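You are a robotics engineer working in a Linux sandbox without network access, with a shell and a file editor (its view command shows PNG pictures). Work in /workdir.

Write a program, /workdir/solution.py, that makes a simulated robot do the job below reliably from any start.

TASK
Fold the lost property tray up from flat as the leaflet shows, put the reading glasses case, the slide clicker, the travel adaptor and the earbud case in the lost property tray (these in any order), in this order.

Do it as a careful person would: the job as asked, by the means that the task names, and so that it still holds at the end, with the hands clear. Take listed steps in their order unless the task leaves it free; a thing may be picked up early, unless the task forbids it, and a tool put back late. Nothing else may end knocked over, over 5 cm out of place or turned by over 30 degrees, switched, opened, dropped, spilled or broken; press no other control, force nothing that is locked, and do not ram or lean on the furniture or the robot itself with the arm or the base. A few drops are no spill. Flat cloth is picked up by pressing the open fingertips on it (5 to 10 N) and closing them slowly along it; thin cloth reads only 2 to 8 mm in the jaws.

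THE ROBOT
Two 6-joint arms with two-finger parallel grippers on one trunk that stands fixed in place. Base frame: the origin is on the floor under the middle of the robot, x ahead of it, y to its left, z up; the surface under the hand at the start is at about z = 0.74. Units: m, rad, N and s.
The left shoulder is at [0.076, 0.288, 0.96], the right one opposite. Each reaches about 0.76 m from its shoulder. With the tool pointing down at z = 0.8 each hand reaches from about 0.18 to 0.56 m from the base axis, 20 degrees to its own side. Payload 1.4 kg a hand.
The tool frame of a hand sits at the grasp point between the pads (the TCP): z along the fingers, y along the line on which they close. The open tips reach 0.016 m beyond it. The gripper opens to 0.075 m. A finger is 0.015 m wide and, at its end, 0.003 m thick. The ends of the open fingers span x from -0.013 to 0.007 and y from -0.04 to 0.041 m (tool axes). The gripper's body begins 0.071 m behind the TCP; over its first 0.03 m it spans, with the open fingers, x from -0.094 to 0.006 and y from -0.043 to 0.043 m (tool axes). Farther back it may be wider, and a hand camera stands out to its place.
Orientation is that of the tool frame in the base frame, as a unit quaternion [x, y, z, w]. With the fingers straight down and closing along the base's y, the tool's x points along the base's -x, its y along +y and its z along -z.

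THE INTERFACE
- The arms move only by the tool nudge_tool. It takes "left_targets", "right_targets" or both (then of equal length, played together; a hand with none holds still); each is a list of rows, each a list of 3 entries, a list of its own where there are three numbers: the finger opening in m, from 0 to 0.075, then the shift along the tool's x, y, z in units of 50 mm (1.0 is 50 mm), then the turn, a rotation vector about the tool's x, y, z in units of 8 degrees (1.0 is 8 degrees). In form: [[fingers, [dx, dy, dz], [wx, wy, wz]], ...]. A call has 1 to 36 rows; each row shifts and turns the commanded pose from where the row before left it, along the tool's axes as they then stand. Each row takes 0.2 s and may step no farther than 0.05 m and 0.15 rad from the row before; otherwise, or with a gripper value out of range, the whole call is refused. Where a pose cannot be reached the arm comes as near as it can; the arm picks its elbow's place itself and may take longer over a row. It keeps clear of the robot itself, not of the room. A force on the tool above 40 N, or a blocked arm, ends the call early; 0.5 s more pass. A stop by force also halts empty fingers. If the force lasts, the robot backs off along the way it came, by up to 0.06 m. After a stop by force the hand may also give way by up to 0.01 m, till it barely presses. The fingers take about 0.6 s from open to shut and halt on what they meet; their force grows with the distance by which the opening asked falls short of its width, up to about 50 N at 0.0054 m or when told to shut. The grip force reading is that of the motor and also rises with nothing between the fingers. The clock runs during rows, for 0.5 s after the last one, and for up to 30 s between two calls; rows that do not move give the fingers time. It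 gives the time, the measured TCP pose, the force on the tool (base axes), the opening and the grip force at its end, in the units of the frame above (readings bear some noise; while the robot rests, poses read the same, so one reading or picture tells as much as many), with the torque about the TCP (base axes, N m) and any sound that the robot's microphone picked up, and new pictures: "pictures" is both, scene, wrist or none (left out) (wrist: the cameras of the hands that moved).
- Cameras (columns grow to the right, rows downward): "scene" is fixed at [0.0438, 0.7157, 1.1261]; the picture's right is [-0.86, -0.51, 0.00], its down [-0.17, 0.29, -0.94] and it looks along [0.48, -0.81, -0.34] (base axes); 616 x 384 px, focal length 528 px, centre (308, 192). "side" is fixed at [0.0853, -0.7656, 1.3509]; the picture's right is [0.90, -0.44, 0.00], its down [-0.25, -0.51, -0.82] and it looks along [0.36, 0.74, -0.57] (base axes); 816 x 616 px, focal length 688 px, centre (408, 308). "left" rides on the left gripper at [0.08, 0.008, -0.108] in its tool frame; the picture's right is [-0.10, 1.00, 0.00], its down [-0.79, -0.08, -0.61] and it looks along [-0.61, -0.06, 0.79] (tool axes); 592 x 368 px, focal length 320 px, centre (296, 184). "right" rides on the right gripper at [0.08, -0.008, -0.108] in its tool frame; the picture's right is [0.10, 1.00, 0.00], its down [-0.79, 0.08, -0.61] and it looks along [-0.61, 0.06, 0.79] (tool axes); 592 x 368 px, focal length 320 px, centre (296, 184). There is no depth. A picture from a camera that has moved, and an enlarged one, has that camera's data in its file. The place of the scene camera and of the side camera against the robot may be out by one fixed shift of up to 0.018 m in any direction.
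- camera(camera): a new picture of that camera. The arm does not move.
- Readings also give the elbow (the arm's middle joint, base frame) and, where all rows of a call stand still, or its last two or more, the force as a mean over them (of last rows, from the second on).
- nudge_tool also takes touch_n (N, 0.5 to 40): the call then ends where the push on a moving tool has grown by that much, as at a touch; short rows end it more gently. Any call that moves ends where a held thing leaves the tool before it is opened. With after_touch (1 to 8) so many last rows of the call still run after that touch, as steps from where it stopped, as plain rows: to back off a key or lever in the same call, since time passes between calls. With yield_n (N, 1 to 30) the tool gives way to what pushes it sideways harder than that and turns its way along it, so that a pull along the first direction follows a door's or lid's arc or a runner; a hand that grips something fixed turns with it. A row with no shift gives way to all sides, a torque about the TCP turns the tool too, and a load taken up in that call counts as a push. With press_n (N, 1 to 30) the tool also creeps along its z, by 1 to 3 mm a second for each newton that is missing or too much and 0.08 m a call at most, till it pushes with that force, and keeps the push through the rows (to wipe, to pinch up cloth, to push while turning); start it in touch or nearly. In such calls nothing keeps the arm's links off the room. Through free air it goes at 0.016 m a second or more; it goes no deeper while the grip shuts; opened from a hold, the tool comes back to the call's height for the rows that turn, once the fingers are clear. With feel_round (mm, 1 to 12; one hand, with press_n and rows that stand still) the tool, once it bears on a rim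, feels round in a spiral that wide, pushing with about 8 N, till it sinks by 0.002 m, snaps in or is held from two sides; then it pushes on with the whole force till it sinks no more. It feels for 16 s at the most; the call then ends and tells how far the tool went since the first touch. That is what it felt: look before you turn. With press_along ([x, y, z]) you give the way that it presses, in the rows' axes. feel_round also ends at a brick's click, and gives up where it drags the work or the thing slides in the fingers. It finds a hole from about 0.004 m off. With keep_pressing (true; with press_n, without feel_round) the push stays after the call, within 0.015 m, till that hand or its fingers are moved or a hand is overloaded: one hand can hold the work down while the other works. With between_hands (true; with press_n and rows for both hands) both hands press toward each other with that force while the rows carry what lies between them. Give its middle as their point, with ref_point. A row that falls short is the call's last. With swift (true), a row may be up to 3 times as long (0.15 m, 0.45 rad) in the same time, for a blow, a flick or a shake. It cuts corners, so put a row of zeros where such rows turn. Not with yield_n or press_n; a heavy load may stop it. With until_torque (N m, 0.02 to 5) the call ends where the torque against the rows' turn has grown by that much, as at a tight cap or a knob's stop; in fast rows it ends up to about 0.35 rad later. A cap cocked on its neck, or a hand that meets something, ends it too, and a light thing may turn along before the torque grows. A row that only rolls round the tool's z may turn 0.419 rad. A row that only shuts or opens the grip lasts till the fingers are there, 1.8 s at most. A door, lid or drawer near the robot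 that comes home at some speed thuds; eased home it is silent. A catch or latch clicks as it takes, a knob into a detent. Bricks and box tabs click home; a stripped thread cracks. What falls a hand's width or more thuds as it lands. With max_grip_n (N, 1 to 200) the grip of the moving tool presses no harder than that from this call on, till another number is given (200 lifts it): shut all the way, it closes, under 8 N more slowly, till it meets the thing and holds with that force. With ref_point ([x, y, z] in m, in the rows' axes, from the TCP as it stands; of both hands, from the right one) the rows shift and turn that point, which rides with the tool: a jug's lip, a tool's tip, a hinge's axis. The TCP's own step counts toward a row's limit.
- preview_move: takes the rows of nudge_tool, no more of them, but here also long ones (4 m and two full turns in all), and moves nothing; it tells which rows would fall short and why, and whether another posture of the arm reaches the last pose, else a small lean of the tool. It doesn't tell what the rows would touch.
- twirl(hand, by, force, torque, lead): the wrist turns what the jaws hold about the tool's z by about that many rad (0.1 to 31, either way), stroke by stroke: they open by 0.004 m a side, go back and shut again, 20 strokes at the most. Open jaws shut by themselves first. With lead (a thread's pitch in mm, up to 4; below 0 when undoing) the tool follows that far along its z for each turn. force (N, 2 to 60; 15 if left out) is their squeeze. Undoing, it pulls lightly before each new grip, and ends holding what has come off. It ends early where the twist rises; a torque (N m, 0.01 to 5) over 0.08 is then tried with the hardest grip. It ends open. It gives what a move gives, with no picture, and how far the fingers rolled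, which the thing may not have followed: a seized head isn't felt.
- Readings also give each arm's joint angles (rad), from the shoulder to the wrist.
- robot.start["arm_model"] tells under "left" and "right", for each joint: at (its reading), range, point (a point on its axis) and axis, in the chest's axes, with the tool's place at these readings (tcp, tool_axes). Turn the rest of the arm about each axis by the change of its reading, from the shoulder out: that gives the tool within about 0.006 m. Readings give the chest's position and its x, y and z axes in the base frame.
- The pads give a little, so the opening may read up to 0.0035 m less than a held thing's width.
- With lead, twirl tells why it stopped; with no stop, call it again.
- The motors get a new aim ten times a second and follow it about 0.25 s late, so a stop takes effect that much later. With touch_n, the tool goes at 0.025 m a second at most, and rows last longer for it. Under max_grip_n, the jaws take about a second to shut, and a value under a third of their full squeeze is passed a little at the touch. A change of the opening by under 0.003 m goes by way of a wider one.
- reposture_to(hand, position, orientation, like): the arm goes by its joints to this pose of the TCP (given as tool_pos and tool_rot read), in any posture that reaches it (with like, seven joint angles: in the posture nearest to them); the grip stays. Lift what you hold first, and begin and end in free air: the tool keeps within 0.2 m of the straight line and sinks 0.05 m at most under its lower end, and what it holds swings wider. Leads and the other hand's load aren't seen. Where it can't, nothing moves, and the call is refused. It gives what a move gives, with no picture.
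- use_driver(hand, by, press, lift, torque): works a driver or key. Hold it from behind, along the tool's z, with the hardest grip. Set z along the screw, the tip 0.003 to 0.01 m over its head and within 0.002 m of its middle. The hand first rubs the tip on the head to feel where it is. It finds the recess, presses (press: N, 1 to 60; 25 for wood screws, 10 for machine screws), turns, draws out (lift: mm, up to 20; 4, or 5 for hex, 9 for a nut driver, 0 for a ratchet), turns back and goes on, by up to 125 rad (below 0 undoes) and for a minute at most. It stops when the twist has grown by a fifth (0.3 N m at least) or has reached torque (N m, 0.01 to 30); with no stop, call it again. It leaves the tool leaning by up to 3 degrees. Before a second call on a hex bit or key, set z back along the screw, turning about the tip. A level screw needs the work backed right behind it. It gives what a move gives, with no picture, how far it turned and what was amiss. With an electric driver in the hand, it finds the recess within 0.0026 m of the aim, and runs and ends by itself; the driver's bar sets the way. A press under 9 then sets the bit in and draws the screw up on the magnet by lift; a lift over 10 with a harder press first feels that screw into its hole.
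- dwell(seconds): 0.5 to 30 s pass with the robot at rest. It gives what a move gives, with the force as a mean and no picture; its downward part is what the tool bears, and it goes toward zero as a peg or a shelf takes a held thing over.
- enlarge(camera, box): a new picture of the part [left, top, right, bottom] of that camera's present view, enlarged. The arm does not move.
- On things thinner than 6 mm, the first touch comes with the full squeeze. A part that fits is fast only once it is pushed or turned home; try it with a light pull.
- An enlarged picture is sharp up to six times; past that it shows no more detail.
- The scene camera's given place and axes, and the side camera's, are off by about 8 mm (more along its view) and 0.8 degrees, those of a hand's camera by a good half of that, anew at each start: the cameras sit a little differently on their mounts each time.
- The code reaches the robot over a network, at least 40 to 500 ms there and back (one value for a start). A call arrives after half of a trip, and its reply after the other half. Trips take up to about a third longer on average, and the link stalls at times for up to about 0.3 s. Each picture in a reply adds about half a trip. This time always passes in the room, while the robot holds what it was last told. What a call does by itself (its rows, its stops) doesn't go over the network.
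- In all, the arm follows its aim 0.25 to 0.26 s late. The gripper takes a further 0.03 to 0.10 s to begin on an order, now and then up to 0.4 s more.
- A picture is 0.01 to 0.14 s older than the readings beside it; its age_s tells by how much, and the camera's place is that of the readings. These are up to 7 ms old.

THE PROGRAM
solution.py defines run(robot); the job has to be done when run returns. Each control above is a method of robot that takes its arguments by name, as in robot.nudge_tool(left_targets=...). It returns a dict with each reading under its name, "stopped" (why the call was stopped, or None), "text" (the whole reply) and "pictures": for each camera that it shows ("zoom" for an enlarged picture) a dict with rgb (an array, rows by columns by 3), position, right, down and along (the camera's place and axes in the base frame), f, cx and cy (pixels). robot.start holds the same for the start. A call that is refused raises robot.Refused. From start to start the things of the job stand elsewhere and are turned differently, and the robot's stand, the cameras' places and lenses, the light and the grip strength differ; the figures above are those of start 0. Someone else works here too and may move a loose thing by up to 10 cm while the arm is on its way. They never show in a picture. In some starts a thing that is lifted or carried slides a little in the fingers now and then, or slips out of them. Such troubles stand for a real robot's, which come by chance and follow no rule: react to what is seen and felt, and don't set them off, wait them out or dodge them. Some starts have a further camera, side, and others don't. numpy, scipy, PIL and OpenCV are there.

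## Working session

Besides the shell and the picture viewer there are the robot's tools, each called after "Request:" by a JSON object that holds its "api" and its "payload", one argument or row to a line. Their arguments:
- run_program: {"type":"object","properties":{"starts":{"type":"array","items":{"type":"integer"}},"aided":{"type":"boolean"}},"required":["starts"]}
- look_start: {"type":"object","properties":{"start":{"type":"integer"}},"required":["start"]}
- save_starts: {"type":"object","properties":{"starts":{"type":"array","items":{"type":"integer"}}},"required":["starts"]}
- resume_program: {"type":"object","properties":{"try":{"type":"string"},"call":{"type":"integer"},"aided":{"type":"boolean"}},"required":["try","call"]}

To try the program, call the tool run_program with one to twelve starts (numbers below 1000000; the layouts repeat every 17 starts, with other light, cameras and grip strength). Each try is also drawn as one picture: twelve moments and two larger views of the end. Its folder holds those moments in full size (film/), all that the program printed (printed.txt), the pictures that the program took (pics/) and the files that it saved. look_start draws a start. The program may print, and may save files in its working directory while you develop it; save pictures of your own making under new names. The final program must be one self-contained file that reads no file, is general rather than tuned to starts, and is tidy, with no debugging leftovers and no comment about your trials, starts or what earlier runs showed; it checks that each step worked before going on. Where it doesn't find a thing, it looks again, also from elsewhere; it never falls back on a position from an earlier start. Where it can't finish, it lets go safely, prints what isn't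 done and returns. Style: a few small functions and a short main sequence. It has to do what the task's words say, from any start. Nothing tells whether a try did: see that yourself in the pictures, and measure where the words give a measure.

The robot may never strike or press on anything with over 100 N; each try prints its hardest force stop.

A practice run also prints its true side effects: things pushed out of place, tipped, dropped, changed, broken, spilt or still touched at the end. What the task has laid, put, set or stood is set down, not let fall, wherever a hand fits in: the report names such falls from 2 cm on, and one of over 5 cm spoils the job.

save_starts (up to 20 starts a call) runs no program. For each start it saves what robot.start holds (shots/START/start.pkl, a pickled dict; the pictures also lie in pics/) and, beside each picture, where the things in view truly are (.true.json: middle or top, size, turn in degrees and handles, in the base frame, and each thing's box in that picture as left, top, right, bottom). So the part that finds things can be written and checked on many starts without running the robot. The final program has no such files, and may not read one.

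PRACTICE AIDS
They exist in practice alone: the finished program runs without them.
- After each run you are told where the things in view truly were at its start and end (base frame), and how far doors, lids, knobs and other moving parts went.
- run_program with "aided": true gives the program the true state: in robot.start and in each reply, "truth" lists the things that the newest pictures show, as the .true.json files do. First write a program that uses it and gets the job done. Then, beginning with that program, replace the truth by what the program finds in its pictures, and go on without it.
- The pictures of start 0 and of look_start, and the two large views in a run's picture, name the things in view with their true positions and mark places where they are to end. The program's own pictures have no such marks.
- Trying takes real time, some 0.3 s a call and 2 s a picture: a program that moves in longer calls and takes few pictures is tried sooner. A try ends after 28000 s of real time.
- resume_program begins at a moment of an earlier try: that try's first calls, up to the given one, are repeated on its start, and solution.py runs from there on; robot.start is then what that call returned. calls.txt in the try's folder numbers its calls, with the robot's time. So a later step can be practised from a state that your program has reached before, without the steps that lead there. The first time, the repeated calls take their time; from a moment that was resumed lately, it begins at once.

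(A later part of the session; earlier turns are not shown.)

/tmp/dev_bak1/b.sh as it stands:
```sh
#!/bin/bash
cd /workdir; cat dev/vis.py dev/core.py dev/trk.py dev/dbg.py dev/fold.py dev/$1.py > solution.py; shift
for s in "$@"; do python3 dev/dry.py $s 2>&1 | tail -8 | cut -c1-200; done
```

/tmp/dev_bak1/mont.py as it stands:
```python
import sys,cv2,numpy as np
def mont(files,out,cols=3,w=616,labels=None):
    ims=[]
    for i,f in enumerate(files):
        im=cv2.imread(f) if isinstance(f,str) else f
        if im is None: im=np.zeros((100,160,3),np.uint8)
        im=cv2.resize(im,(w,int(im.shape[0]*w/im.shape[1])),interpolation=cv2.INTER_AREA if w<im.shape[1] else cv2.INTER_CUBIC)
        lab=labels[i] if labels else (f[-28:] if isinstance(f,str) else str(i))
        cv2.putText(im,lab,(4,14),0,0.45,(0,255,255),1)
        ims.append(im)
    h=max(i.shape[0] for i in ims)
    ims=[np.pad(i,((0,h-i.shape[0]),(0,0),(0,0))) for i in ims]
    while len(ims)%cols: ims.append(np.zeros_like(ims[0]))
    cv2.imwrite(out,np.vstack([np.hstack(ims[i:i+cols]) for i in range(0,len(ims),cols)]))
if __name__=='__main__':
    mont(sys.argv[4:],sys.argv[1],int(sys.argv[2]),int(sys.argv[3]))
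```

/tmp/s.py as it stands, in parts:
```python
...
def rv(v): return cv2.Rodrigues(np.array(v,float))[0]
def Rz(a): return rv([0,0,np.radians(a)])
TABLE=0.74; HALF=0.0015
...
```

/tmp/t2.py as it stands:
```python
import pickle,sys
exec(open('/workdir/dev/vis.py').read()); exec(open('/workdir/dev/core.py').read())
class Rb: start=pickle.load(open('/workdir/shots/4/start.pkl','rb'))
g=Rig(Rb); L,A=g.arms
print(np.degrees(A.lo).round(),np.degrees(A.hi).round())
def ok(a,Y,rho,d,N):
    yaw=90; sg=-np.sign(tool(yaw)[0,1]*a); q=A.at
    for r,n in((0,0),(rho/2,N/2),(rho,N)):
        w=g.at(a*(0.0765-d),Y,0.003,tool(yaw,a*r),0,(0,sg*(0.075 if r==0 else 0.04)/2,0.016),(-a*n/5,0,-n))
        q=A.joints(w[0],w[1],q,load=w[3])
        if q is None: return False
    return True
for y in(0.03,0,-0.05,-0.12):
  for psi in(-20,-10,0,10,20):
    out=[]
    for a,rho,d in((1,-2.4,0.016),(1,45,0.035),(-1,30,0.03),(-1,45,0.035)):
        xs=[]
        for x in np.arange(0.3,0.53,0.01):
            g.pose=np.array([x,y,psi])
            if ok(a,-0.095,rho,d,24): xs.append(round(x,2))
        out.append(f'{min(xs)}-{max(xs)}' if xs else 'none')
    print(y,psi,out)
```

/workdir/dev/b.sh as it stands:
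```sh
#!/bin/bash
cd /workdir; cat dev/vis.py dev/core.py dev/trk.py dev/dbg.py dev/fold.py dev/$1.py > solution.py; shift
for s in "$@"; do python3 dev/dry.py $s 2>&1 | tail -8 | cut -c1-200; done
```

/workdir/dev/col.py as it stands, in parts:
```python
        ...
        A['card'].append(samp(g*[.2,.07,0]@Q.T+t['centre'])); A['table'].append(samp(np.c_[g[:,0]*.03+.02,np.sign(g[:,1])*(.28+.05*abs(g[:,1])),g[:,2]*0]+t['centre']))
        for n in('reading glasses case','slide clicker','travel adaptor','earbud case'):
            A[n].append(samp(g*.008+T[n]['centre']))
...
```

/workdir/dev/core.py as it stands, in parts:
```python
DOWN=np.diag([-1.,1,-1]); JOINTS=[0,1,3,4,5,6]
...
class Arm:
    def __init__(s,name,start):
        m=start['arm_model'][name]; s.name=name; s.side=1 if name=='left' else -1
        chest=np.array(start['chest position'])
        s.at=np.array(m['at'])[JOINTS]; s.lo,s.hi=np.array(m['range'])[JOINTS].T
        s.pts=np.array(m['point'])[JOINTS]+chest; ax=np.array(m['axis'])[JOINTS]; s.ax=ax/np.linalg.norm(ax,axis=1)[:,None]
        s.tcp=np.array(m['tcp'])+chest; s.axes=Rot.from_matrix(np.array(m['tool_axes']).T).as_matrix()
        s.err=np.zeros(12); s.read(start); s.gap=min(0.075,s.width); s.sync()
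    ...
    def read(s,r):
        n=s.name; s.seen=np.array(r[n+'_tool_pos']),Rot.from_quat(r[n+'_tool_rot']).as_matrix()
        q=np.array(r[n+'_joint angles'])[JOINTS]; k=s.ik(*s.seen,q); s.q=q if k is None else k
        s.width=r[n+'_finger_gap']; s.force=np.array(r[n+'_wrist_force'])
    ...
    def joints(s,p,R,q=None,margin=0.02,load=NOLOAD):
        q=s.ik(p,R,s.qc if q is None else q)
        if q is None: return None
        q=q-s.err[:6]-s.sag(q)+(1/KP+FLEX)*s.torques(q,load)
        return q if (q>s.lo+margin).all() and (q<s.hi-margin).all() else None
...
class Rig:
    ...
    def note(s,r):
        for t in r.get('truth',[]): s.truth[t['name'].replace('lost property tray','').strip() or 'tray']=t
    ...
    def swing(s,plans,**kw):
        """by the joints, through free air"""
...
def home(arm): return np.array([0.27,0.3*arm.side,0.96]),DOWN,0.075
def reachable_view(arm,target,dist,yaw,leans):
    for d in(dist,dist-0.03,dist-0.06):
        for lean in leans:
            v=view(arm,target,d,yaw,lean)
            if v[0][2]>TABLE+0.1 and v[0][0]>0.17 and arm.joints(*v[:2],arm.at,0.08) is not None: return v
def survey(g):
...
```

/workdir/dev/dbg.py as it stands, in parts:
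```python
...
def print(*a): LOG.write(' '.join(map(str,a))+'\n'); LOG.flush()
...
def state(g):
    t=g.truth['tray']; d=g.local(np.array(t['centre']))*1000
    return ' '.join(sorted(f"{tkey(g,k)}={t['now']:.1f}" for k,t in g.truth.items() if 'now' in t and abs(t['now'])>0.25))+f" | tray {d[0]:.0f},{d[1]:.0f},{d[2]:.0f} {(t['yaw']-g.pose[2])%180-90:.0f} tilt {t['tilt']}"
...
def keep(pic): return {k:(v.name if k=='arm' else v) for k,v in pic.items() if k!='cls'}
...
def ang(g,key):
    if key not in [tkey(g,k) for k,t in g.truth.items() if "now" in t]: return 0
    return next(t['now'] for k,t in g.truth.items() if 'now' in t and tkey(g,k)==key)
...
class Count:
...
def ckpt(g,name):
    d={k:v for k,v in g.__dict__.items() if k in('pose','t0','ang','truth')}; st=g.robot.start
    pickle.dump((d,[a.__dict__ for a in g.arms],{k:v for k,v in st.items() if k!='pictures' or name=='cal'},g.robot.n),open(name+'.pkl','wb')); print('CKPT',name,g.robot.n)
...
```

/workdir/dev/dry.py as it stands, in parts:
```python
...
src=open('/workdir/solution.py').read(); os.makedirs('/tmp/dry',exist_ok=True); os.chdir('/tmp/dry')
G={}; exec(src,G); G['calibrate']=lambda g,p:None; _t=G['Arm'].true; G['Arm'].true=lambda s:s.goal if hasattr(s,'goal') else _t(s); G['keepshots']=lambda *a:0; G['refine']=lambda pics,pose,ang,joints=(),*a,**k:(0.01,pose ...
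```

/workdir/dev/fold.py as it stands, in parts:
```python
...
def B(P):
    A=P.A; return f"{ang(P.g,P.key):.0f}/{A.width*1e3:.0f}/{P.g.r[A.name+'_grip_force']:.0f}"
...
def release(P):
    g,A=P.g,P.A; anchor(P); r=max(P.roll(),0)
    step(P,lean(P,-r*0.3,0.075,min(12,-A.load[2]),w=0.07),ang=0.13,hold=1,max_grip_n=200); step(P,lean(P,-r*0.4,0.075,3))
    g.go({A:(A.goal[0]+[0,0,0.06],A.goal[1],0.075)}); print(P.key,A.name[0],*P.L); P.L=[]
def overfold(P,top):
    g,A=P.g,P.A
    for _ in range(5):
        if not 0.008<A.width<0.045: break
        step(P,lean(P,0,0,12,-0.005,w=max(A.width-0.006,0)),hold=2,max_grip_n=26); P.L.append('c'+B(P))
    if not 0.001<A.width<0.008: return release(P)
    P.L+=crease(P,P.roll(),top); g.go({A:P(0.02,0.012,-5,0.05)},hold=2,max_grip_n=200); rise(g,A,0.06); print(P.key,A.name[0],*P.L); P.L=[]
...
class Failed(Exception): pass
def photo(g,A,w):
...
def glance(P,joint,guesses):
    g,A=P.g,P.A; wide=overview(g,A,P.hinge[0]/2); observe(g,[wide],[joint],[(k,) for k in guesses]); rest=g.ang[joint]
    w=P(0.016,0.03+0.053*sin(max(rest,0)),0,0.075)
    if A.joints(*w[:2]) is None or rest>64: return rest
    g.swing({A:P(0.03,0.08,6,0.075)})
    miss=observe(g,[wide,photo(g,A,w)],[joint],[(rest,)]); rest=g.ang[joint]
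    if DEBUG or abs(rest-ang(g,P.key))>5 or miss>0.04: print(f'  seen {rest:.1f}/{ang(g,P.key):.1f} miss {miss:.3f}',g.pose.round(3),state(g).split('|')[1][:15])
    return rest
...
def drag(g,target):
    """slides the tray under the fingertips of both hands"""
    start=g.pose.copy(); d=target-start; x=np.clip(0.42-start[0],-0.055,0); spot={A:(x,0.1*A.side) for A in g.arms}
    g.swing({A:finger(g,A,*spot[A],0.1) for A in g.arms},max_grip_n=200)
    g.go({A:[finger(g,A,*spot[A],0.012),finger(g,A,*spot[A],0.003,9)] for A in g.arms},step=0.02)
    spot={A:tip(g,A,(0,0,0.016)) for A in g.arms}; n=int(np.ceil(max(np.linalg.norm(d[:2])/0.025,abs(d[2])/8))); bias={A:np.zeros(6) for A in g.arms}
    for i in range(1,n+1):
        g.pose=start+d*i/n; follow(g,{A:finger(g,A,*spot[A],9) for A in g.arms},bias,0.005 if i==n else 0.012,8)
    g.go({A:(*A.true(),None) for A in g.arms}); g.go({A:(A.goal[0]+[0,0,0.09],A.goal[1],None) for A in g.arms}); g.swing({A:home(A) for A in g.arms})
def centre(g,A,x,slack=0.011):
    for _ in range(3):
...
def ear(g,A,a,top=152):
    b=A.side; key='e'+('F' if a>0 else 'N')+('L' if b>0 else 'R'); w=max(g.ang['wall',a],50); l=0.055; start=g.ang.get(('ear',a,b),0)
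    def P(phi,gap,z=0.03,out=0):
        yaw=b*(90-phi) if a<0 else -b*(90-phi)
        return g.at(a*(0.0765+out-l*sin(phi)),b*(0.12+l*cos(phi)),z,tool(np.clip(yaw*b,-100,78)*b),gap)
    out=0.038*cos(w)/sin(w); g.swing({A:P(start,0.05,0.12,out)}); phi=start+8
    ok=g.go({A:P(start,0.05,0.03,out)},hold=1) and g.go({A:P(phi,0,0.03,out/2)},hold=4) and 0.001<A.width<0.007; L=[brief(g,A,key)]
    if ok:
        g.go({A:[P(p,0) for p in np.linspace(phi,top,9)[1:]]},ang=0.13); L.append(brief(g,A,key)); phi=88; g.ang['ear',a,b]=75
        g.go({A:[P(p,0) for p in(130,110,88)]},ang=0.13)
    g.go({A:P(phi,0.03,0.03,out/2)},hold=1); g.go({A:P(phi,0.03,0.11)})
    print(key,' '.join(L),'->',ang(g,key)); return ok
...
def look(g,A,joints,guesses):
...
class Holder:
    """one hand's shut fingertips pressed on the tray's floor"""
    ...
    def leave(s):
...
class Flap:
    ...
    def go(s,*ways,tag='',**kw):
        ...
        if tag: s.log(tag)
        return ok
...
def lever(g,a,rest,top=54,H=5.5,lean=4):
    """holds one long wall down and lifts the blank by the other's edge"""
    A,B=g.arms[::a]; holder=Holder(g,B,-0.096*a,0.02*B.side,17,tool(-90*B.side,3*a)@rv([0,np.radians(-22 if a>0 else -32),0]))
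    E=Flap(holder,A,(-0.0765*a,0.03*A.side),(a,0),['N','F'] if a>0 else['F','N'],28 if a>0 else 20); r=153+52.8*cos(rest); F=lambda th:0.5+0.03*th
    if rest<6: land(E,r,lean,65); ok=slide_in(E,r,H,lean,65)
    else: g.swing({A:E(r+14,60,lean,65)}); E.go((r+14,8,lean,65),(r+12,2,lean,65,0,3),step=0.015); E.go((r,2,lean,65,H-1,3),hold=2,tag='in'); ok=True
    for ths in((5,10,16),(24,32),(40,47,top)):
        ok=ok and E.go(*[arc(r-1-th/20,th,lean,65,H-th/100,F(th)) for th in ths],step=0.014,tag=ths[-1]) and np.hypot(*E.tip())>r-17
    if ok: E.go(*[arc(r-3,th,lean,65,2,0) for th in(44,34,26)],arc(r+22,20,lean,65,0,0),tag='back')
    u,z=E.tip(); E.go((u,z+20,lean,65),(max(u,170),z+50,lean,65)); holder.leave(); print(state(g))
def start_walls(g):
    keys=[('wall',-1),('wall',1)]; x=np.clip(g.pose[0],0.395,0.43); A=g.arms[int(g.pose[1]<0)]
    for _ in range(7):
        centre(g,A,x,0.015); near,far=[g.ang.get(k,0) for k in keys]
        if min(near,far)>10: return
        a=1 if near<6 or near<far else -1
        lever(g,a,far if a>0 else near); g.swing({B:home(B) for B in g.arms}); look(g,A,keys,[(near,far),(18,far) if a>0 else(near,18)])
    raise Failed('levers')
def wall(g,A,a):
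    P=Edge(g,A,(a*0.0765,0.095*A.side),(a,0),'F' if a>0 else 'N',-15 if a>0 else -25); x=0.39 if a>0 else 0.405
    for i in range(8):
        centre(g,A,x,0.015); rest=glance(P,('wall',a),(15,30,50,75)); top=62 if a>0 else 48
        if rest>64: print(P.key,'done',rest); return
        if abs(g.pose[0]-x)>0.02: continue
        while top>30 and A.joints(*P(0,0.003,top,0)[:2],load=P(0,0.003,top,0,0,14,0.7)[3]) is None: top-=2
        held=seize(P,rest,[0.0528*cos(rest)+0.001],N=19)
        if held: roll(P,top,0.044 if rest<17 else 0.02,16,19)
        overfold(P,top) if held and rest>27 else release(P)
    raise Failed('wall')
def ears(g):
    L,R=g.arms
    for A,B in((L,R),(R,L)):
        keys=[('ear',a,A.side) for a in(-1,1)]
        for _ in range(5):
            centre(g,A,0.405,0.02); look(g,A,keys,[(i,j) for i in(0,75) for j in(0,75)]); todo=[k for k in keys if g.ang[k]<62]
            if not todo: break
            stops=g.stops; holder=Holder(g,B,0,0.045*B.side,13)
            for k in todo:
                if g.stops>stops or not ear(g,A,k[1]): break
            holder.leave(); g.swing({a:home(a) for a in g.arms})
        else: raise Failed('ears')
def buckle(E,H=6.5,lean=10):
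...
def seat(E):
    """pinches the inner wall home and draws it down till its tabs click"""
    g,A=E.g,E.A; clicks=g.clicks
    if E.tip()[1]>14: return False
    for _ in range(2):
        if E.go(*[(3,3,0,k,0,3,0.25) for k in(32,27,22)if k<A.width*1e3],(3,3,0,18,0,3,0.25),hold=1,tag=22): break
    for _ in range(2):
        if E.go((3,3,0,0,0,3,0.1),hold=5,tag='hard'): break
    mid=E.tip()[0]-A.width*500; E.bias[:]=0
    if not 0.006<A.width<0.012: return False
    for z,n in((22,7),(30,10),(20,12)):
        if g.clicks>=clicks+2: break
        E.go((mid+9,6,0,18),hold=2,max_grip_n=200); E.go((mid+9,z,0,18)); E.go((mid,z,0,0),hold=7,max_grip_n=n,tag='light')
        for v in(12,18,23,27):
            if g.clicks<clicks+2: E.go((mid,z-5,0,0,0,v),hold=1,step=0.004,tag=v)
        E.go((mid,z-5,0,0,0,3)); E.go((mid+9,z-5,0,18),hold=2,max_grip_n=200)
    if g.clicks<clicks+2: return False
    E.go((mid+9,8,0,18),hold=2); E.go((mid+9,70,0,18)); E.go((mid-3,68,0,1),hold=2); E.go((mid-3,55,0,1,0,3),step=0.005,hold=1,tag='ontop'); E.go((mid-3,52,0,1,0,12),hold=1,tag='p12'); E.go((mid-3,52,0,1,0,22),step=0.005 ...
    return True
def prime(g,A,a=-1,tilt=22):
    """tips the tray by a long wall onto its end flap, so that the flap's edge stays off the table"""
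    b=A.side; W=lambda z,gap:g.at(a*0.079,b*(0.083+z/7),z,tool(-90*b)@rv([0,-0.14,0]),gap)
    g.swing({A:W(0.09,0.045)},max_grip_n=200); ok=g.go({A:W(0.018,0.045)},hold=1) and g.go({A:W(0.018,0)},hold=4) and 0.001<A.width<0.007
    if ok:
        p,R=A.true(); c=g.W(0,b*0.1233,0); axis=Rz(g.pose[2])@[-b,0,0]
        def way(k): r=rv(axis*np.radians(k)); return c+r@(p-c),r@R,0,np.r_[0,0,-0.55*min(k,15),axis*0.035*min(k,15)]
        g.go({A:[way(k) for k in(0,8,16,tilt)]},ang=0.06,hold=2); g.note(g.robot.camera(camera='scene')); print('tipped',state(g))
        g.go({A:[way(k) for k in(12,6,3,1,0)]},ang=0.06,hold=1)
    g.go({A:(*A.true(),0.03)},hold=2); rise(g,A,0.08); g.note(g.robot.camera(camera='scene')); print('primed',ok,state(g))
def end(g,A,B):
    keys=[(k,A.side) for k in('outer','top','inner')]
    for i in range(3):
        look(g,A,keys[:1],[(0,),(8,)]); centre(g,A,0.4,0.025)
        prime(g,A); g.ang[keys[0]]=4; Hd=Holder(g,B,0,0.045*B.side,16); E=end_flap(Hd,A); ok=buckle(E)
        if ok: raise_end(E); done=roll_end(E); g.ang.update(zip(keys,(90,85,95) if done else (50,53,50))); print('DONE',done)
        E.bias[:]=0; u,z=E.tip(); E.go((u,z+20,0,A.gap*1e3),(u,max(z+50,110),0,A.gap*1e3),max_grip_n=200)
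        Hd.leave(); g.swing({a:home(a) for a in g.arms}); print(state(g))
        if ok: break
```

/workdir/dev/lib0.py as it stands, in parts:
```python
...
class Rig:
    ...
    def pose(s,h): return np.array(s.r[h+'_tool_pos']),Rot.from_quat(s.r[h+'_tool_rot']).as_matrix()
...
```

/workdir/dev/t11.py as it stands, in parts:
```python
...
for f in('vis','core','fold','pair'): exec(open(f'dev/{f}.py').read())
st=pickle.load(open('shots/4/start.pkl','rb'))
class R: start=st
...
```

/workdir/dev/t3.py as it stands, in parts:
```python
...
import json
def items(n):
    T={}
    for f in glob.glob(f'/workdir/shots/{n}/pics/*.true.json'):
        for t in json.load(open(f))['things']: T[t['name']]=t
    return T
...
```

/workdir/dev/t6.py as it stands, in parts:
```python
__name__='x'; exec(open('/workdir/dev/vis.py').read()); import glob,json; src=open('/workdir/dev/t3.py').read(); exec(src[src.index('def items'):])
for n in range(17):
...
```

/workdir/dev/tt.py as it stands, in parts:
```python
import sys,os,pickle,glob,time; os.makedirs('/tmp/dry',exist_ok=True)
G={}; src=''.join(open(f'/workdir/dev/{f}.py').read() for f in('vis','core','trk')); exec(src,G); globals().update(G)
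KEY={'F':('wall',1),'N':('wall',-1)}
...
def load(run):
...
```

```bash
cd /workdir; echo 6; cut -c1-130 runs/101_start6/log.txt | sed -n '/CKPT ears/,$p'; for s in 4 7 15; do echo == $s;  cut -c1-130 runs/101_start$s/log.txt | sed -n '1,/CKPT lever/p' | grep -v '^ [0-9b]'; done
```

```text
6
CKPT ears 259
look 0.042 [ 0.391  0.038 -0.395] [2]  tray 6,2,1 -1 
tipped F=86.4 N=87.9 eFL=76.9 eFR=77.6 eNL=78.9 eNR=78.4 oL=21.9 oR=0.3 | tray 4,11,47 -1 tilt 22
primed True F=86.4 N=81.3 eFL=76.9 eFR=77.5 eNL=77.6 eNR=78.4 oL=7.6 | tray 4,4,1 -1 tilt 0
 in (110,-1,10) g61 b(0,-0) 6 0 0 | 86 81 77 78 y4 -1
 18 (108,27,10) g61 b(0,-0) 14 7 6 | 86 81 77 78 y4 -1
 35 (99,42,7) g61 b(0,-0) 17 14 13 | 86 81 77 78 y4 -1
 47 (79,53,1) g61 b(0,-0) 14 42 14 | 86 81 77 78 y4 -1
 60 (54,52,5) g61 b(0,-0) 10 75 12 | 86 81 77 78 y4 -1
 70 (38,41,9) g61 b(0,-0) 7 105 10 | 86 81 77 78 y4 -1
 land (76,1,41) g36 b(0,-0) 8 53 1 | 86 81 77 78 y4 -1
 wedge (51,1,43) g36 b(0,-0) 12 53 1 | 86 81 77 78 y3 -1
 22 (44,20,44) g44 b(0,-0) 32 53 1 | 85 81 78 78 y3 -1
 48 (32,36,35) g60 b(0,-0) 54 53 1 | 81 79 81 80 y3 -1
 (19, 48) (20,45,22) g60 b(-0,-2) 72 53 1 | 81 78 86 85 y3 -1
 (6, 50) (4,58,7) g62 b(0,2) 85 54 1 | 81 78 89 89 y3 -1
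 back (71,119,4) g70 b(0,-0) 43 54 1 | 81 78 78 78 y3 -1
 round (87,83,-0) g54 b(0,-0) 45 59 2 | 80 78 78 78 y3 -1
 35 (28,68,0) g54 b(0,-0) 78 81 6 | 80 79 92 97 y3 -1
 (9, 49) (12,50,-0) g46 b(1,2) 86 95 12 | 86 88 89 101 y3 -1
 (5, 35) (5,32,0) g41 b(-0,-2) 89 98 28 | 86 90 90 95 y3 -1
 (4, 18) (5,21,1) g41 b(1,1) 89 98 40 | 86 87 90 90 y3 -1
STOP the held thing left th roll_end:678<end:714 [[1, -3, 5], [0, 1, 18]] row 4 (left 
 floor (4,4,0) g37 b(1,1) 89 98 50 | 86 86 90 90 y3 -1
 22 (3,4,-0) g19 b(1,1) 89 77 92 | 86 84 90 90 y3 -1
 hard (4,3,-0) g9 b(1,1) 90 70 110 | 86 84 90 90 y3 -1
 light (4,18,-0) g9 b(0,-0) 90 70 110 | 86 84 90 90 y3 -1
 12 (3,19,0) g9 b(0,-0) 90 76 104 | 86 84 90 90 y3 -1
 18 (2,19,0) g9 b(0,-0) 90 76 104 | 86 84 90 90 y3 -1
 23 (2,19,0) g9 b(0,-0) 90 76 104 | 86 84 90 90 y3 -1
 27 (3,16,0) g9 b(0,-0) 90 76 104 | 86 84 90 90 y3 -1
 light (4,28,-0) g9 b(0,-0) 90 77 103 | 86 85 90 90 y3 -1
SOUND click, click
 12 (3,29,0) g9 b(0,-0) 90 80 100 | 86 85 90 90 y3 -1
 ontop (-2,58,-0) g0 b(0,-0) 90 80 99 | 86 85 90 90 y3 -1
 p12 (-3,58,-0) g0 b(0,-0) 90 84 96 | 86 85 90 90 y3 -1
 press (-4,57,0) g0 b(0,-0) 90 91 88 | 86 85 90 90 y2 -1
DONE True
F=86.1 N=85.3 eFL=89.6 eFR=77.2 eNL=89.6 eNR=78.1 iL=88.0 oL=89.4 oR=0.4 tL=91.3 | tray 5,2,1 -1 tilt 0
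CKPT endl 331
look 0.039 [ 0.385  0.039 -0.963] [2]  tray 11,1,1 -0
tipped F=86.1 N=88.3 eFL=89.6 eFR=77.1 eNL=89.6 eNR=79.3 iL=88.0 oL=89.4 oR=20.7 tL=91.2 | tray 3,-6,45 -0 tilt 21
primed True F=86.1 N=89.6 eFL=89.6 eFR=77.1 eNL=89.6 eNR=78.3 iL=88.0 oL=89.4 oR=6.9 tL=91.2 | tray 4,2,1 -0 tilt 0
 in (114,-1,8) g60 b(0,-0) 4 0 0 | 86 90 77 78 y-2 -0
 18 (109,26,9) g60 b(0,-0) 13 6 5 | 86 90 77 78 y-2 -0
 35 (102,42,5) g60 b(0,-0) 16 12 11 | 86 90 77 79 y-2 -0
 47 (95,50,-3) g60 b(0,-0) 17 18 14 | 86 90 77 79 y-2 -0
 60 (64,51,1) g60 b(0,-0) 9 62 14 | 86 90 77 78 y-2 -0
 70 (59,38,4) g60 b(0,-0) 6 74 12 | 86 90 77 78 y-2 -0
 land (85,0,38) g36 b(0,-0) 7 37 3 | 86 89 77 78 y-2 -0
 wedge (56,1,41) g36 b(0,-0) 8 38 3 | 86 89 77 78 y-2 -0
 22 (50,18,42) g44 b(0,-0) 26 37 3 | 86 89 77 79 y-2 -0
 48 (49,27,30) g60 b(0,-0) 34 37 3 | 86 89 79 80 y-2 -0
 (19, 48) (22,47,20) g60 b(1,-1) 71 37 3 | 86 89 87 87 y-2 -0
 (6, 50) (4,50,6) g62 b(1,-1) 90 37 3 | 86 89 90 90 y-2 -0
 back (75,117,1) g70 b(0,-0) 43 37 3 | 85 85 90 90 y-3 -0
 round (93,84,-3) g54 b(0,-0) 46 47 5 | 85 85 90 90 y-3 -0
 35 (36,65,-3) g54 b(0,-0) 86 70 9 | 85 85 89 89 y-3 -0
 (9, 49) (17,47,-3) g46 b(2,0) 90 96 15 | 85 85 90 90 y-3 -0
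 (5, 35) (5,32,-1) g41 b(2,0) 90 98 26 | 85 85 90 90 y-3 -0
 (4, 18) (4,12,-1) g38 b(1,-3) 90 98 48 | 85 85 90 90 y-3 -0
 floor (5,2,-1) g37 b(1,-3) 90 98 50 | 85 85 90 90 y-3 -0
 22 (5,2,-1) g18 b(1,-3) 90 75 95 | 85 85 90 90 y-3 -0
 hard (4,2,-1) g8 b(1,-3) 90 71 110 | 85 85 90 90 y-3 -0
 light (6,13,-1) g10 b(0,-0) 90 69 109 | 85 85 90 90 y-2 -0
 12 (4,12,-0) g10 b(0,-0) 90 69 109 | 85 85 90 90 y-2 -0
 18 (4,5,-0) g10 b(0,-0) 90 69 109 | 85 85 90 90 y-2 -0
 23 (3,3,0) g10 b(0,-0) 90 69 109 | 85 85 90 90 y-2 -0
 27 (4,2,0) g10 b(0,-0) 90 69 109 | 85 85 90 90 y-2 -0
 light (7,20,-1) g9 b(0,-0) 90 70 110 | 85 85 90 90 y-1 -0
 12 (6,20,-1) g9 b(0,-0) 90 70 110 | 85 85 90 90 y-1 -0
 18 (5,20,-1) g9 b(0,-0) 90 70 110 | 85 85 90 90 y-1 -0
 23 (5,20,-1) g9 b(0,-0) 90 70 110 | 85 85 90 90 y-1 -0
 27 (5,20,-1) g9 b(0,-0) 90 70 110 | 85 85 90 90 y-1 -0
 light (7,12,-1) g9 b(0,-0) 90 70 110 | 85 85 90 90 y0 -0
 12 (7,11,-1) g9 b(0,-0) 90 77 104 | 85 85 90 90 y0 -0
SOUND click, click
 18 (6,10,-1) g9 b(0,-0) 90 81 100 | 85 85 90 90 y0 -0
 ontop (6,55,-3) g0 b(0,-0) 90 81 98 | 85 85 90 90 y0 -0
 p12 (6,56,-3) g0 b(0,-0) 90 81 98 | 85 85 90 90 y0 -0
 press (8,54,-3) g0 b(0,-0) 90 81 98 | 85 85 90 90 y0 -0
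DONE True
F=86.0 N=85.9 eFL=89.6 eFR=89.6 eNL=89.6 eNR=89.6 iL=88.1 iR=98.5 oL=89.4 oR=89.5 tL=91.1 tR=80.7 | tray 4,-1,1 -0 tilt 0
CKPT endr 410
FINAL F=86.0 N=85.9 eFL=89.6 eFR=89.6 eNL=89.6 eNR=89.6 iL=88.1 iR=98.5 oL=89.4 oR=89.5 tL=91.1 tR=80.7 | tray 4,-1,1 -0 tilt 0 83
== 4
CAL [ 0.3921 -0.0027  6.9994] 1467 1624 0.2 [2, 2]
CKPT cal 13
drag [ 0.395  -0.0027  0.    ] [ 0.397 -0.004  0.887]
 in (209,-0,4) g66 b(0,-0) 0 0 | y10 -1
F=0.9 N=9.7 oL=0.4 oR=0.6 | tray 10,1,1 0 tilt 0
look 0.016 [ 0.397 -0.004  1.   ] [9, 0]  tray 10,2,1 0 
 in (206,2,4) g65 b(0,-0) 0 10 | y-10 0
F=17.9 N=14.1 oL=0.4 oR=0.5 | tray 10,2,1 -1 tilt 0
look 0.016 [ 0.397 -0.004  0.801] [13, 16]  tray 10,2,1 -1
CKPT lever 62
== 7
CAL [ 0.3775 -0.048  12.8887] 1430 1613 0.21 [2, 2]
CKPT cal 13
drag [ 0.395 -0.04   0.   ] [ 0.39  -0.045  4.7  ]
 in (205,-2,5) g65 b(0,-0) 0 0 | y-1 0
STOP the force on the tool  lever:619<start_walls:628 [[6, -1, -2], [1, 0, 18]] row 6 (right
F=0.9 N=8.9 oL=0.5 oR=0.6 | tray 0,3,1 0 tilt 0
look 0.028 [ 0.391 -0.044  4.61 ] [8, -1]  tray -0,2,1 0 
 in (208,3,3) g65 b(0,-0) 0 9 | y0 0
F=15.3 N=13.4 oL=0.8 oR=0.8 | tray 0,-2,1 0 tilt 0
look 0.028 [ 0.392 -0.048  4.619] [11, 13]  tray -1,2,1 0 
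CKPT lever 66
== 15
CAL [ 0.4387 -0.0611 23.6019] 1494 1732 0.22 [2, 2]
CKPT cal 13
drag [ 0.43 -0.04  0.  ] [ 0.411 -0.043 18.195]
drag [ 0.43 -0.04  0.  ] [ 0.42  -0.047  8.157]
drag [ 0.43 -0.04  0.  ] [ 0.419 -0.043  6.753]
 in (204,1,5) g65 b(0,-0) 0 0 | y10 0
STOP the arm was blocked (f lever:619<start_walls:628 [[10, -2, 1], [0, 0, 20]] row 6 (right
F=0.9 N=9.5 eFR=0.3 oL=0.5 oR=0.6 | tray 11,1,1 0 tilt 0
look 0.026 [ 0.419 -0.042  6.63 ] [8, -1]  tray 11,-0,1 0
drag [ 0.43 -0.04  0.  ] [ 0.427 -0.042  2.728]
 in (209,-1,4) g65 b(0,-0) 0 9 | y-11 0
F=14.9 N=14.0 oL=0.6 oR=0.6 | tray 10,-4,1 0 tilt 0
look 0.022 [ 0.428 -0.045  2.677] [11, 13]  tray 9,-0,1 0 
CKPT lever 118
```

```bash
cd /workdir; ls runs/101_start12 runs/101_start12/film; tail -32 runs/101_start12/calls.txt | cut -c1-160; python3 dev/mont.py dev/m1.png 3 560 $(ls runs/101_start12/film/* | sed -n '7p;9p;11p') $(ls runs/101_start9/film/* | sed -n '8p;10p;12p')
```

```text
runs/101_start12:
cal.pkl
calls.txt
film
film.png
log.txt
pics
printed.txt
shots.pkl
solution.py

runs/101_start12/film:
00_0s.png
01_14s.png
02_34s.png
03_45s.png
04_58s.png
05_78s.png
06_92s.png
07_112s.png
08_126s.png
09_142s.png
10_168s.png
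11_177s.png
61 121.7 s nudge_tool
62 122.5 s nudge_tool
63 124.2 s nudge_tool
64 125.5 s nudge_tool
65 127.8 s nudge_tool
66 131.2 s nudge_tool
67 134.4 s nudge_tool
68 136.7 s nudge_tool
69 139.0 s nudge_tool
70 140.6 s nudge_tool
71 141.7 s nudge_tool
72 142.7 s nudge_tool
73 143.7 s nudge_tool
74 144.8 s nudge_tool
75 146.4 s nudge_tool
76 147.7 s nudge_tool
77 149.9 s nudge_tool
78 153.4 s nudge_tool
79 156.6 s nudge_tool
80 159.0 s nudge_tool
81 161.2 s nudge_tool
82 162.9 s nudge_tool
83 163.9 s nudge_tool
84 164.8 s nudge_tool
85 165.8 s nudge_tool
86 166.7 s nudge_tool
87 167.6 s nudge_tool
88 169.2 s nudge_tool
89 170.5 s nudge_tool
90 172.7 s nudge_tool
91 176.2 s nudge_tool
92 176.5 s camera
```

View /workdir/dev/m1.png

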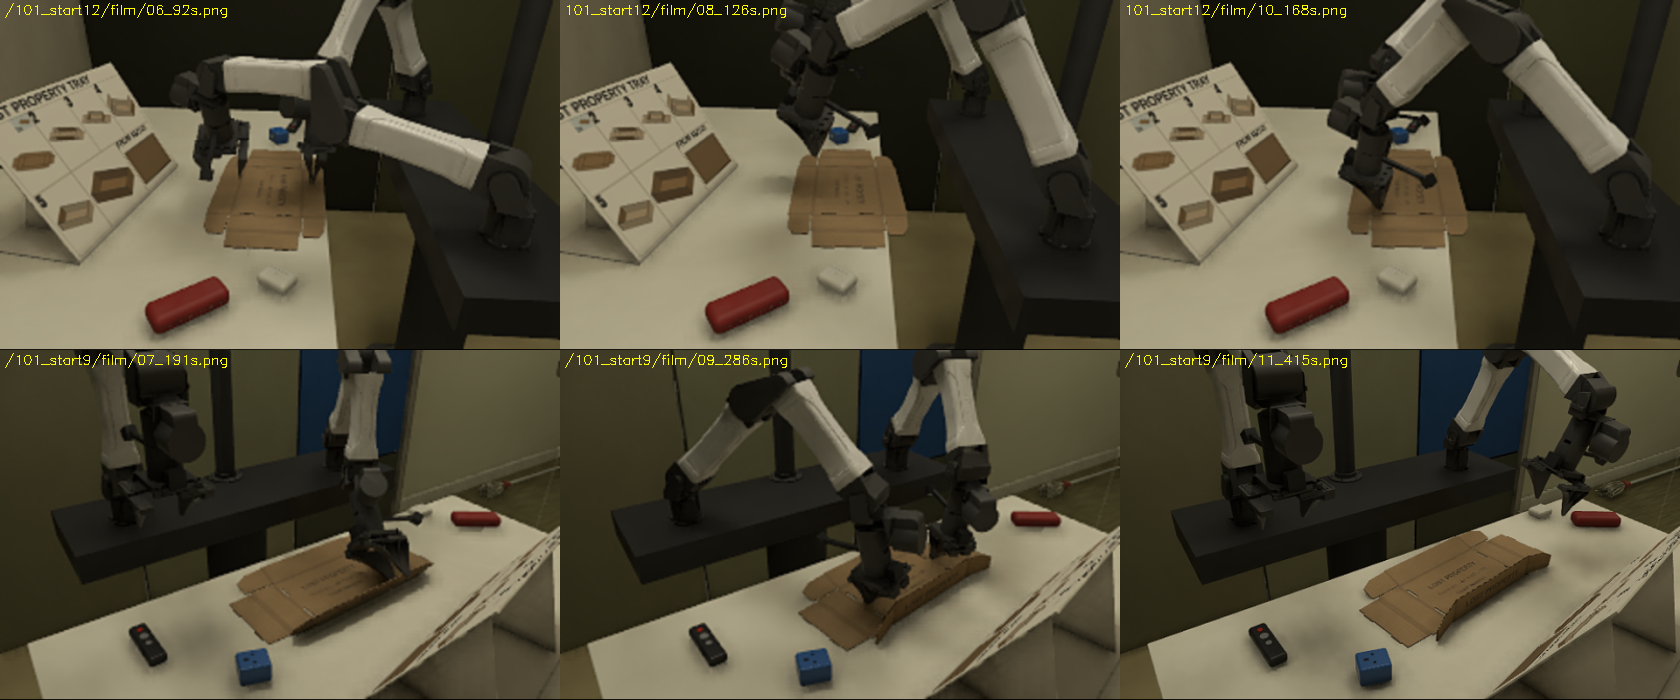

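```bash
cd /workdir; ls runs/101_start4/pics | head -20; python3 - <<'E'
__name__='x'; exec(open('/workdir/dev/vis.py').read()); import glob,json
src=open('/workdir/dev/t3.py').read(); exec(src[src.index('def items'):])
S=set()
for n in range(17):
    for k,v in items(n).items():
        if 'tray' not in k: S.add((k,tuple(v['size'])))
print(S); print(items(4)['slide clicker']); print(items(4)['travel adaptor'])
import pickle
m=pickle.load(open('shots/4/start.pkl','rb'))['arm_model']['left']; print(np.round(m['range'],2).tolist())
E
python3 dev/mont.py dev/m1.png 4 420 $(for s in 4 6 7 9 12 14 15 16; do ls runs/101_start$s/pics/*left.png | sed -n 2p; done) $(for s in 4 7 12 15; do ls runs/101_start$s/pics/*right.png | sed -n 2p; done)
```

```text
000_left.json
000_left.png
000_right.json
000_right.png
000_scene.json
000_scene.png
000_side.json
000_side.png
002_left.json
002_left.png
003_left.json
003_left.png
005_left.json
005_left.png
006_left.json
006_left.png
007_left.json
007_left.png
010_right.json
010_right.png
{('slide clicker', (0.034, 0.105, 0.02)), ('reading glasses case', (0.052, 0.125, 0.032)), ('travel adaptor', (0.044, 0.054, 0.038)), ('earbud case', (0.06, 0.046, 0.024))}
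{'name': 'slide clicker', 'centre': [0.426, -0.485, 0.75], 'size': [0.034, 0.105, 0.02], 'yaw': 120.0, 'tilt': 0, 'foot_top_z': [0.74, 0.76]}
{'name': 'travel adaptor', 'centre': [0.309, -0.352, 0.759], 'size': [0.044, 0.054, 0.038], 'yaw': -102.0, 'tilt': 0, 'foot_top_z': [0.74, 0.778]}
[[-2.58, 3.02], [-1.54, 2.06], [0.0, 0.0], [0.03, 3.05], [-1.54, 1.54], [0.03, 3.11], [-2.06, 2.06]]
```

View /workdir/dev/m1.png

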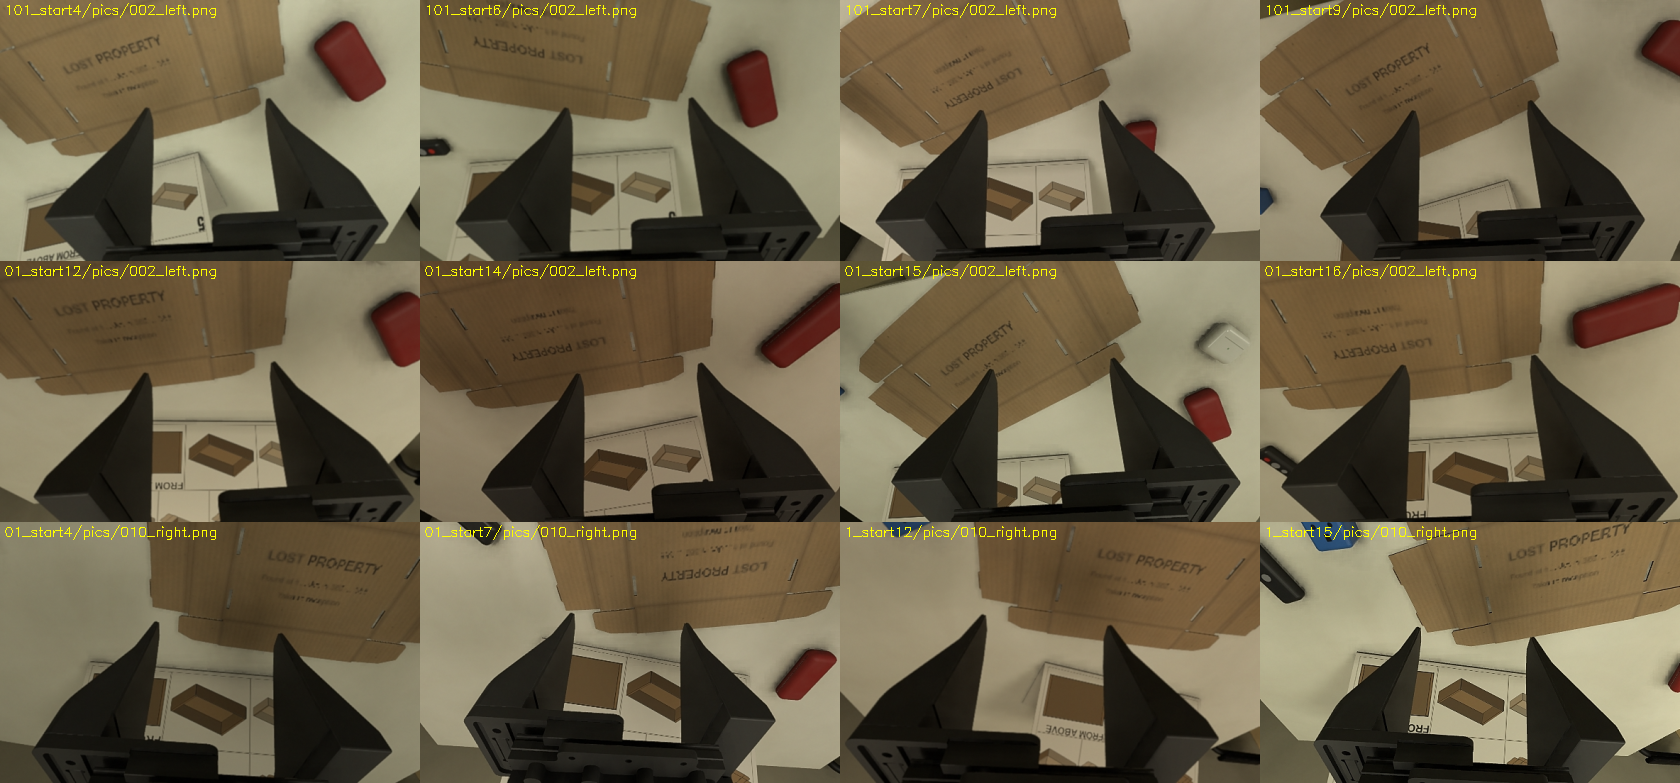

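```bash
cd /workdir; cat > dev/t12.py <<'E'
__name__='x'; import pickle,glob,json
for f in('vis','core'): exec(open(f'/workdir/dev/{f}.py').read())
src=open('/workdir/dev/t3.py').read(); exec(src[src.index('def items'):])
st=pickle.load(open('/workdir/shots/4/start.pkl','rb')); L,R=Arm('left',st),Arm('right',st)
for x in(0.25,0.4,0.55):
    for yaw in(0,30,-30):
        v=reachable_view(L,np.array([x,0.36,TABLE]),0.38,yaw,(0,10,20,30,40,50)); print(x,yaw,None if v is None else (v[0].round(2),v[1][:,2].round(2)))
def hand(yaw,pitch,roll): return Rz(yaw)@rv(np.radians([roll,-pitch,0]))@DOWN
for n in range(17):
    out=[]
    for k,v in sorted(items(n).items()):
        if 'tray' in k: continue
        A=L if v['centre'][1]>0 else R; long=v['yaw']+90*(v['size'][1]>v['size'][0]); best=None
        for cost,yaw,p,r in sorted((abs(p)+2.5*abs(r)+abs(y)/10,y,p,r) for y in((long+90)%180-90+k for k in(-180,0,180)) if abs(y)<150 for p in(0,10,20,30,40,-10,-20) for r in(0,8,-8,16,-16,24,-24)):
            Rm=hand(yaw,p,r); c=np.array([*v['centre'][:2],TABLE+0.02])
            if all(A.joints(c+[0,0,z],Rm,A.at,0.08) is not None for z in(0,0.08)): best=(round(yaw),p,r); break
        out.append(f"{k[:3]}{best}")
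    print(n,*out)
E
python3 dev/t12.py
```

```text
0.25 0 (array([0.2 , 0.36, 0.99]), array([ 0.,  0., -1.]))
0.25 30 (array([0.21, 0.33, 0.99]), array([ 0.,  0., -1.]))
0.25 -30 (array([0.21, 0.39, 0.99]), array([ 0.,  0., -1.]))
0.4 0 (array([0.35, 0.36, 0.99]), array([ 0.,  0., -1.]))
0.4 30 (array([0.36, 0.33, 0.99]), array([ 0.,  0., -1.]))
0.4 -30 (array([0.36, 0.39, 0.99]), array([ 0.,  0., -1.]))
0.55 0 (array([0.46, 0.36, 0.98]), array([ 0.17,  0.  , -0.98]))
0.55 30 (array([0.47, 0.31, 0.98]), array([ 0.15,  0.09, -0.98]))
0.55 -30 (array([0.47, 0.41, 0.98]), array([ 0.15, -0.09, -0.98]))
0 ear(-13, 0, 0) rea(-31, 0, 0) sli(42, 40, -8) tra(41, 0, 0)
1 ear(-43, 10, 0) rea(74, 0, 0) sli(-1, 0, 0) tra(29, 0, 0)
2 ear(49, 0, 0) rea(36, 0, 0) sli(33, 10, 0) tra(34, 0, 0)
3 ear(-68, 0, 0) rea(-117, 0, 0) sli(24, 0, 0) tra(-43, 0, 0)
4 ear(23, 0, 0) rea(36, 0, 0) sli(30, 0, 0) tra(-12, 0, 0)
5 ear(-16, 0, 0) rea(-23, 0, 0) sli(-58, 0, 0) tra(81, 0, 0)
6 ear(48, 0, 0) rea(20, 20, 0) sli(-95, 0, 8) tra(3, 0, 0)
7 ear(-16, 0, 0) rea(0, 20, 0) sli(47, 0, 0) tra(-52, 0, 0)
8 ear(34, 0, 0) rea(57, 0, 0) sli(7, 10, 0) tra(-31, 0, 0)
9 ear(92, 0, 0) rea(55, 0, 0) sli(2, 0, 0) tra(71, 0, 0)
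10 ear(51, 0, 0) rea(-101, -10, 16) sli(-42, 0, 0) tra(-68, 0, 0)
11 ear(58, 0, 0) rea(-85, 0, 0) sli(74, 0, 0) tra(-69, 0, 0)
12 ear(-34, 0, 0) rea(38, 10, 0) sli(77, 0, 0) tra(-59, 0, 0)
13 ear(41, 20, 0) rea(18, 10, 0) sli(-13, 0, 0) tra(19, 0, 0)
14 ear(-8, 0, 0) rea(-48, 0, 0) sli(-37, 0, 0) tra(4, 0, 0)
15 ear(50, 0, 0) rea(26, 30, 0) sli(26, 0, 0) tra(16, 0, 0)
16 ear(82, 0, 0) rea(-81, 0, 0) sli(14, 10, 0) tra(-39, 0, 0)
```

```bash
cd /workdir; python3 - <<'E'
s=open('dev/fold.py').read()
def rep(a,b):
    global s
    assert s.count(a)==1,(s.count(a),a); s=s.replace(a,b)
rep("spot={A:(x,0.1*A.side) for A in g.arms}","spot={A:(x,0.205*A.side) for A in g.arms}")
rep("x=np.clip(0.42-start[0],-0.055,0)","x=np.clip(0.44-start[0],-0.04,0)")
rep("A,B=g.arms[::a]; holder=Holder(g,B,-0.096*a","A,B=g.arms[::a if g.pose[1]>0 else -a]; holder=Holder(g,B,-0.096*a")
rep("x=np.clip(g.pose[0],0.395,0.43); A=g.arms[int(g.pose[1]<0)]","x=np.clip(g.pose[0]-0.035,0.395,0.425); A=g.arms[int(g.pose[1]<0)]")
rep("        centre(g,A,x,0.015); near,far","        centre(g,A,x,0.012); near,far")
rep("if rest>64: print(P.key,'done',rest); return","if rest>73: print(P.key,'done',rest); return")
rep("is None or rest>64: return rest","is None or rest>73: return rest")
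rep("""        if not 0.008<A.width<0.045: break""","""        if not 0.007<A.width<0.045: break""")
rep("if not 0.001<A.width<0.008: return release(P)","if not 0.001<A.width<0.01: return release(P)")
rep("""        keys=[('ear',a,A.side) for a in(-1,1)]
        for _ in range(5):
            centre(g,A,0.405,0.02); look(g,A,keys,[(i,j) for i in(0,75) for j in(0,75)]); todo=[k for k in keys if g.ang[k]<62]
            if not todo: break
            stops=g.stops; holder=Holder(g,B,0,0.045*B.side,13)
            for k in todo:
                if g.stops>stops or not ear(g,A,k[1]): break
            holder.leave(); g.swing({a:home(a) for a in g.arms})
""","""        todo=[('ear',a,A.side) for a in(-1,1)]
        for i in range(5):
            look(g,A,todo,[(k,)*len(todo) for k in((0,),(0,40,75),(75,))[i%3]]); centre(g,A,0.405,0.025)
            stops=g.stops; holder=Holder(g,B,0,0.045*B.side,13)
            while todo and g.stops==stops and ear(g,A,todo[0][1]): todo.pop(0)
            holder.leave(); g.swing({a:home(a) for a in g.arms})
            if not todo: break
""")
rep("        g.go({A:[P(p,0) for p in np.linspace(phi,top,9)[1:]]},ang=0.13); L","        ok=g.go({A:[P(p,0) for p in np.linspace(phi,top,9)[1:]]},ang=0.13); L")
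a=s.index("    for z,n in((22,7),(30,10),(20,12)):"); b=s.index("def prime")
s=s[:a]+"""    for z,n in((28,0),(22,7),(14,0),(30,10),(20,12),(36,0)):
        if g.clicks>=clicks+2: break
        E.go((mid+9,6,0,18),hold=2,max_grip_n=200); E.run((mid+9,z,0,18),tries=2,log=0); E.go((mid,z,0,0),hold=7,max_grip_n=n or 24,tag=f'pinch{n}')
        for v,k in([(v,n) for v in(12,18,23,27)] if n else[(14,24),(22,24),(22,17),(22,13),(22,10),(22,7),(22,5)]):
            if g.clicks<clicks+2: E.go((mid,z-5,0,0,0,v),hold=2,step=0.004,max_grip_n=k,tag=(v,k,g.r[A.name+'_grip_force']))
        E.go((mid,z-5,0,0,0,3)); E.bias[:]=0; E.go((mid+9,z-5,0,18),hold=2,max_grip_n=200)
    if g.clicks<clicks+2: return False
    E.go((mid+9,8,0,18),hold=2); E.go((mid+9,70,0,18)); E.go((mid-1,66,0,1),hold=2); E.run((mid-1,62,0,1),tol=0.002,tries=4); E.go((mid-1,55,0,1,0,3),step=0.005,hold=1); E.go((mid-1,52,0,1,0,22),step=0.005,hold=2,tag='press'); E.go((mid-1,60,0,1))
    return True
"""+s[b:]
rep("g.go({A:[way(k) for k in(0,8,16,tilt)]},ang=0.06,hold=2); g.note(g.robot.camera(camera='scene')); print('tipped',state(g))","g.go({A:[way(k) for k in(0,8,16,tilt)]},ang=0.06,hold=2)")
rep("        if ok: break\n","        if ok: return done\n") if s.endswith("if ok: break\n") else None
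open('dev/fold.py','w').write(s)
open('dev/e50.py','w').write('''def hand(yaw,pitch,roll): return Rz(yaw)@rv(np.radians([roll,-pitch,0]))@DOWN
def dataset(g):
    D=[]
    def take(A,w,tag): D.append(dict(keep(photo(g,A,w)),tag=tag,tint=A.tint,blind=A.blind,truth={k:dict(t) for k,t in g.truth.items() if 'now' not in t}))
    for A in g.arms:
        for x,yaw in((0.25,0),(0.4,-20),(0.55,10)): take(A,reachable_view(A,np.array([x,0.38*A.side,TABLE]),0.38,yaw*A.side,(0,10,20,30)),'wide')
        for k,v in list(g.truth.items()):
            if 'now' in v or k in('tray','inside') or v['centre'][1]*A.side<0: continue
            long=v['yaw']+90*(v['size'][1]>v['size'][0])
            for cost,yaw,p,r in sorted((abs(p)+2.5*abs(r)+abs(y)/10,y,p,r) for y in((long+90)%180-90+k for k in(-180,0,180)) if abs(y)<150 for p in(0,10,20,30,40,-10,-20) for r in(0,8,-8,16,-16,24,-24)):
                Rm=hand(yaw,p,r); c=np.array([*v['centre'][:2],TABLE+0.02])
                if all(A.joints(c+[0,0,z],Rm,A.at,0.08) is not None for z in(0,0.08)): g.swing({A:home(A)}); take(A,(c+[0,0,0.08],Rm,0.075),k); break
        g.swing({A:home(A)})
    pickle.dump(D,open('items.pkl','wb'))
def run(robot):
    g=Rig(Count(robot)); survey(g); L,R=g.arms; dataset(g); ckpt(g,'cal')
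    try:
        start_walls(g); ckpt(g,'lever'); A=L if g.pose[1]>0 else R
        for a in(1,-1): wall(g,A,a)
        g.swing({A:home(A)}); ckpt(g,'walls'); ears(g); print(state(g)); ckpt(g,'ears')
        for A,B in((L,R),(R,L)): end(g,A,B); ckpt(g,'end'+A.name[0])
    except (Unreachable,Failed) as e: print(e)
    g.note(g.robot.camera(camera='scene')); print('FINAL',state(g),g.r['time_s'])
''')
E
sed -i "s/G\['calibrate'\]=lambda g,p:None;/G['calibrate']=lambda g,p:[a.__dict__.update(tint=None,blind=None) for a in g.arms];/" dev/dry.py
dev/b.sh e50 3 9 12 13 14 15
```

```text
dry done; closest (0.04, 129) calls 229
dry done; closest (0.04, 107) calls 230
dry done; closest (0.04, 146) calls 246
dry done; closest (0.04, 128) calls 228
dry done; closest (0.04, 129) calls 229
dry done; closest (0.04, 146) calls 246
```

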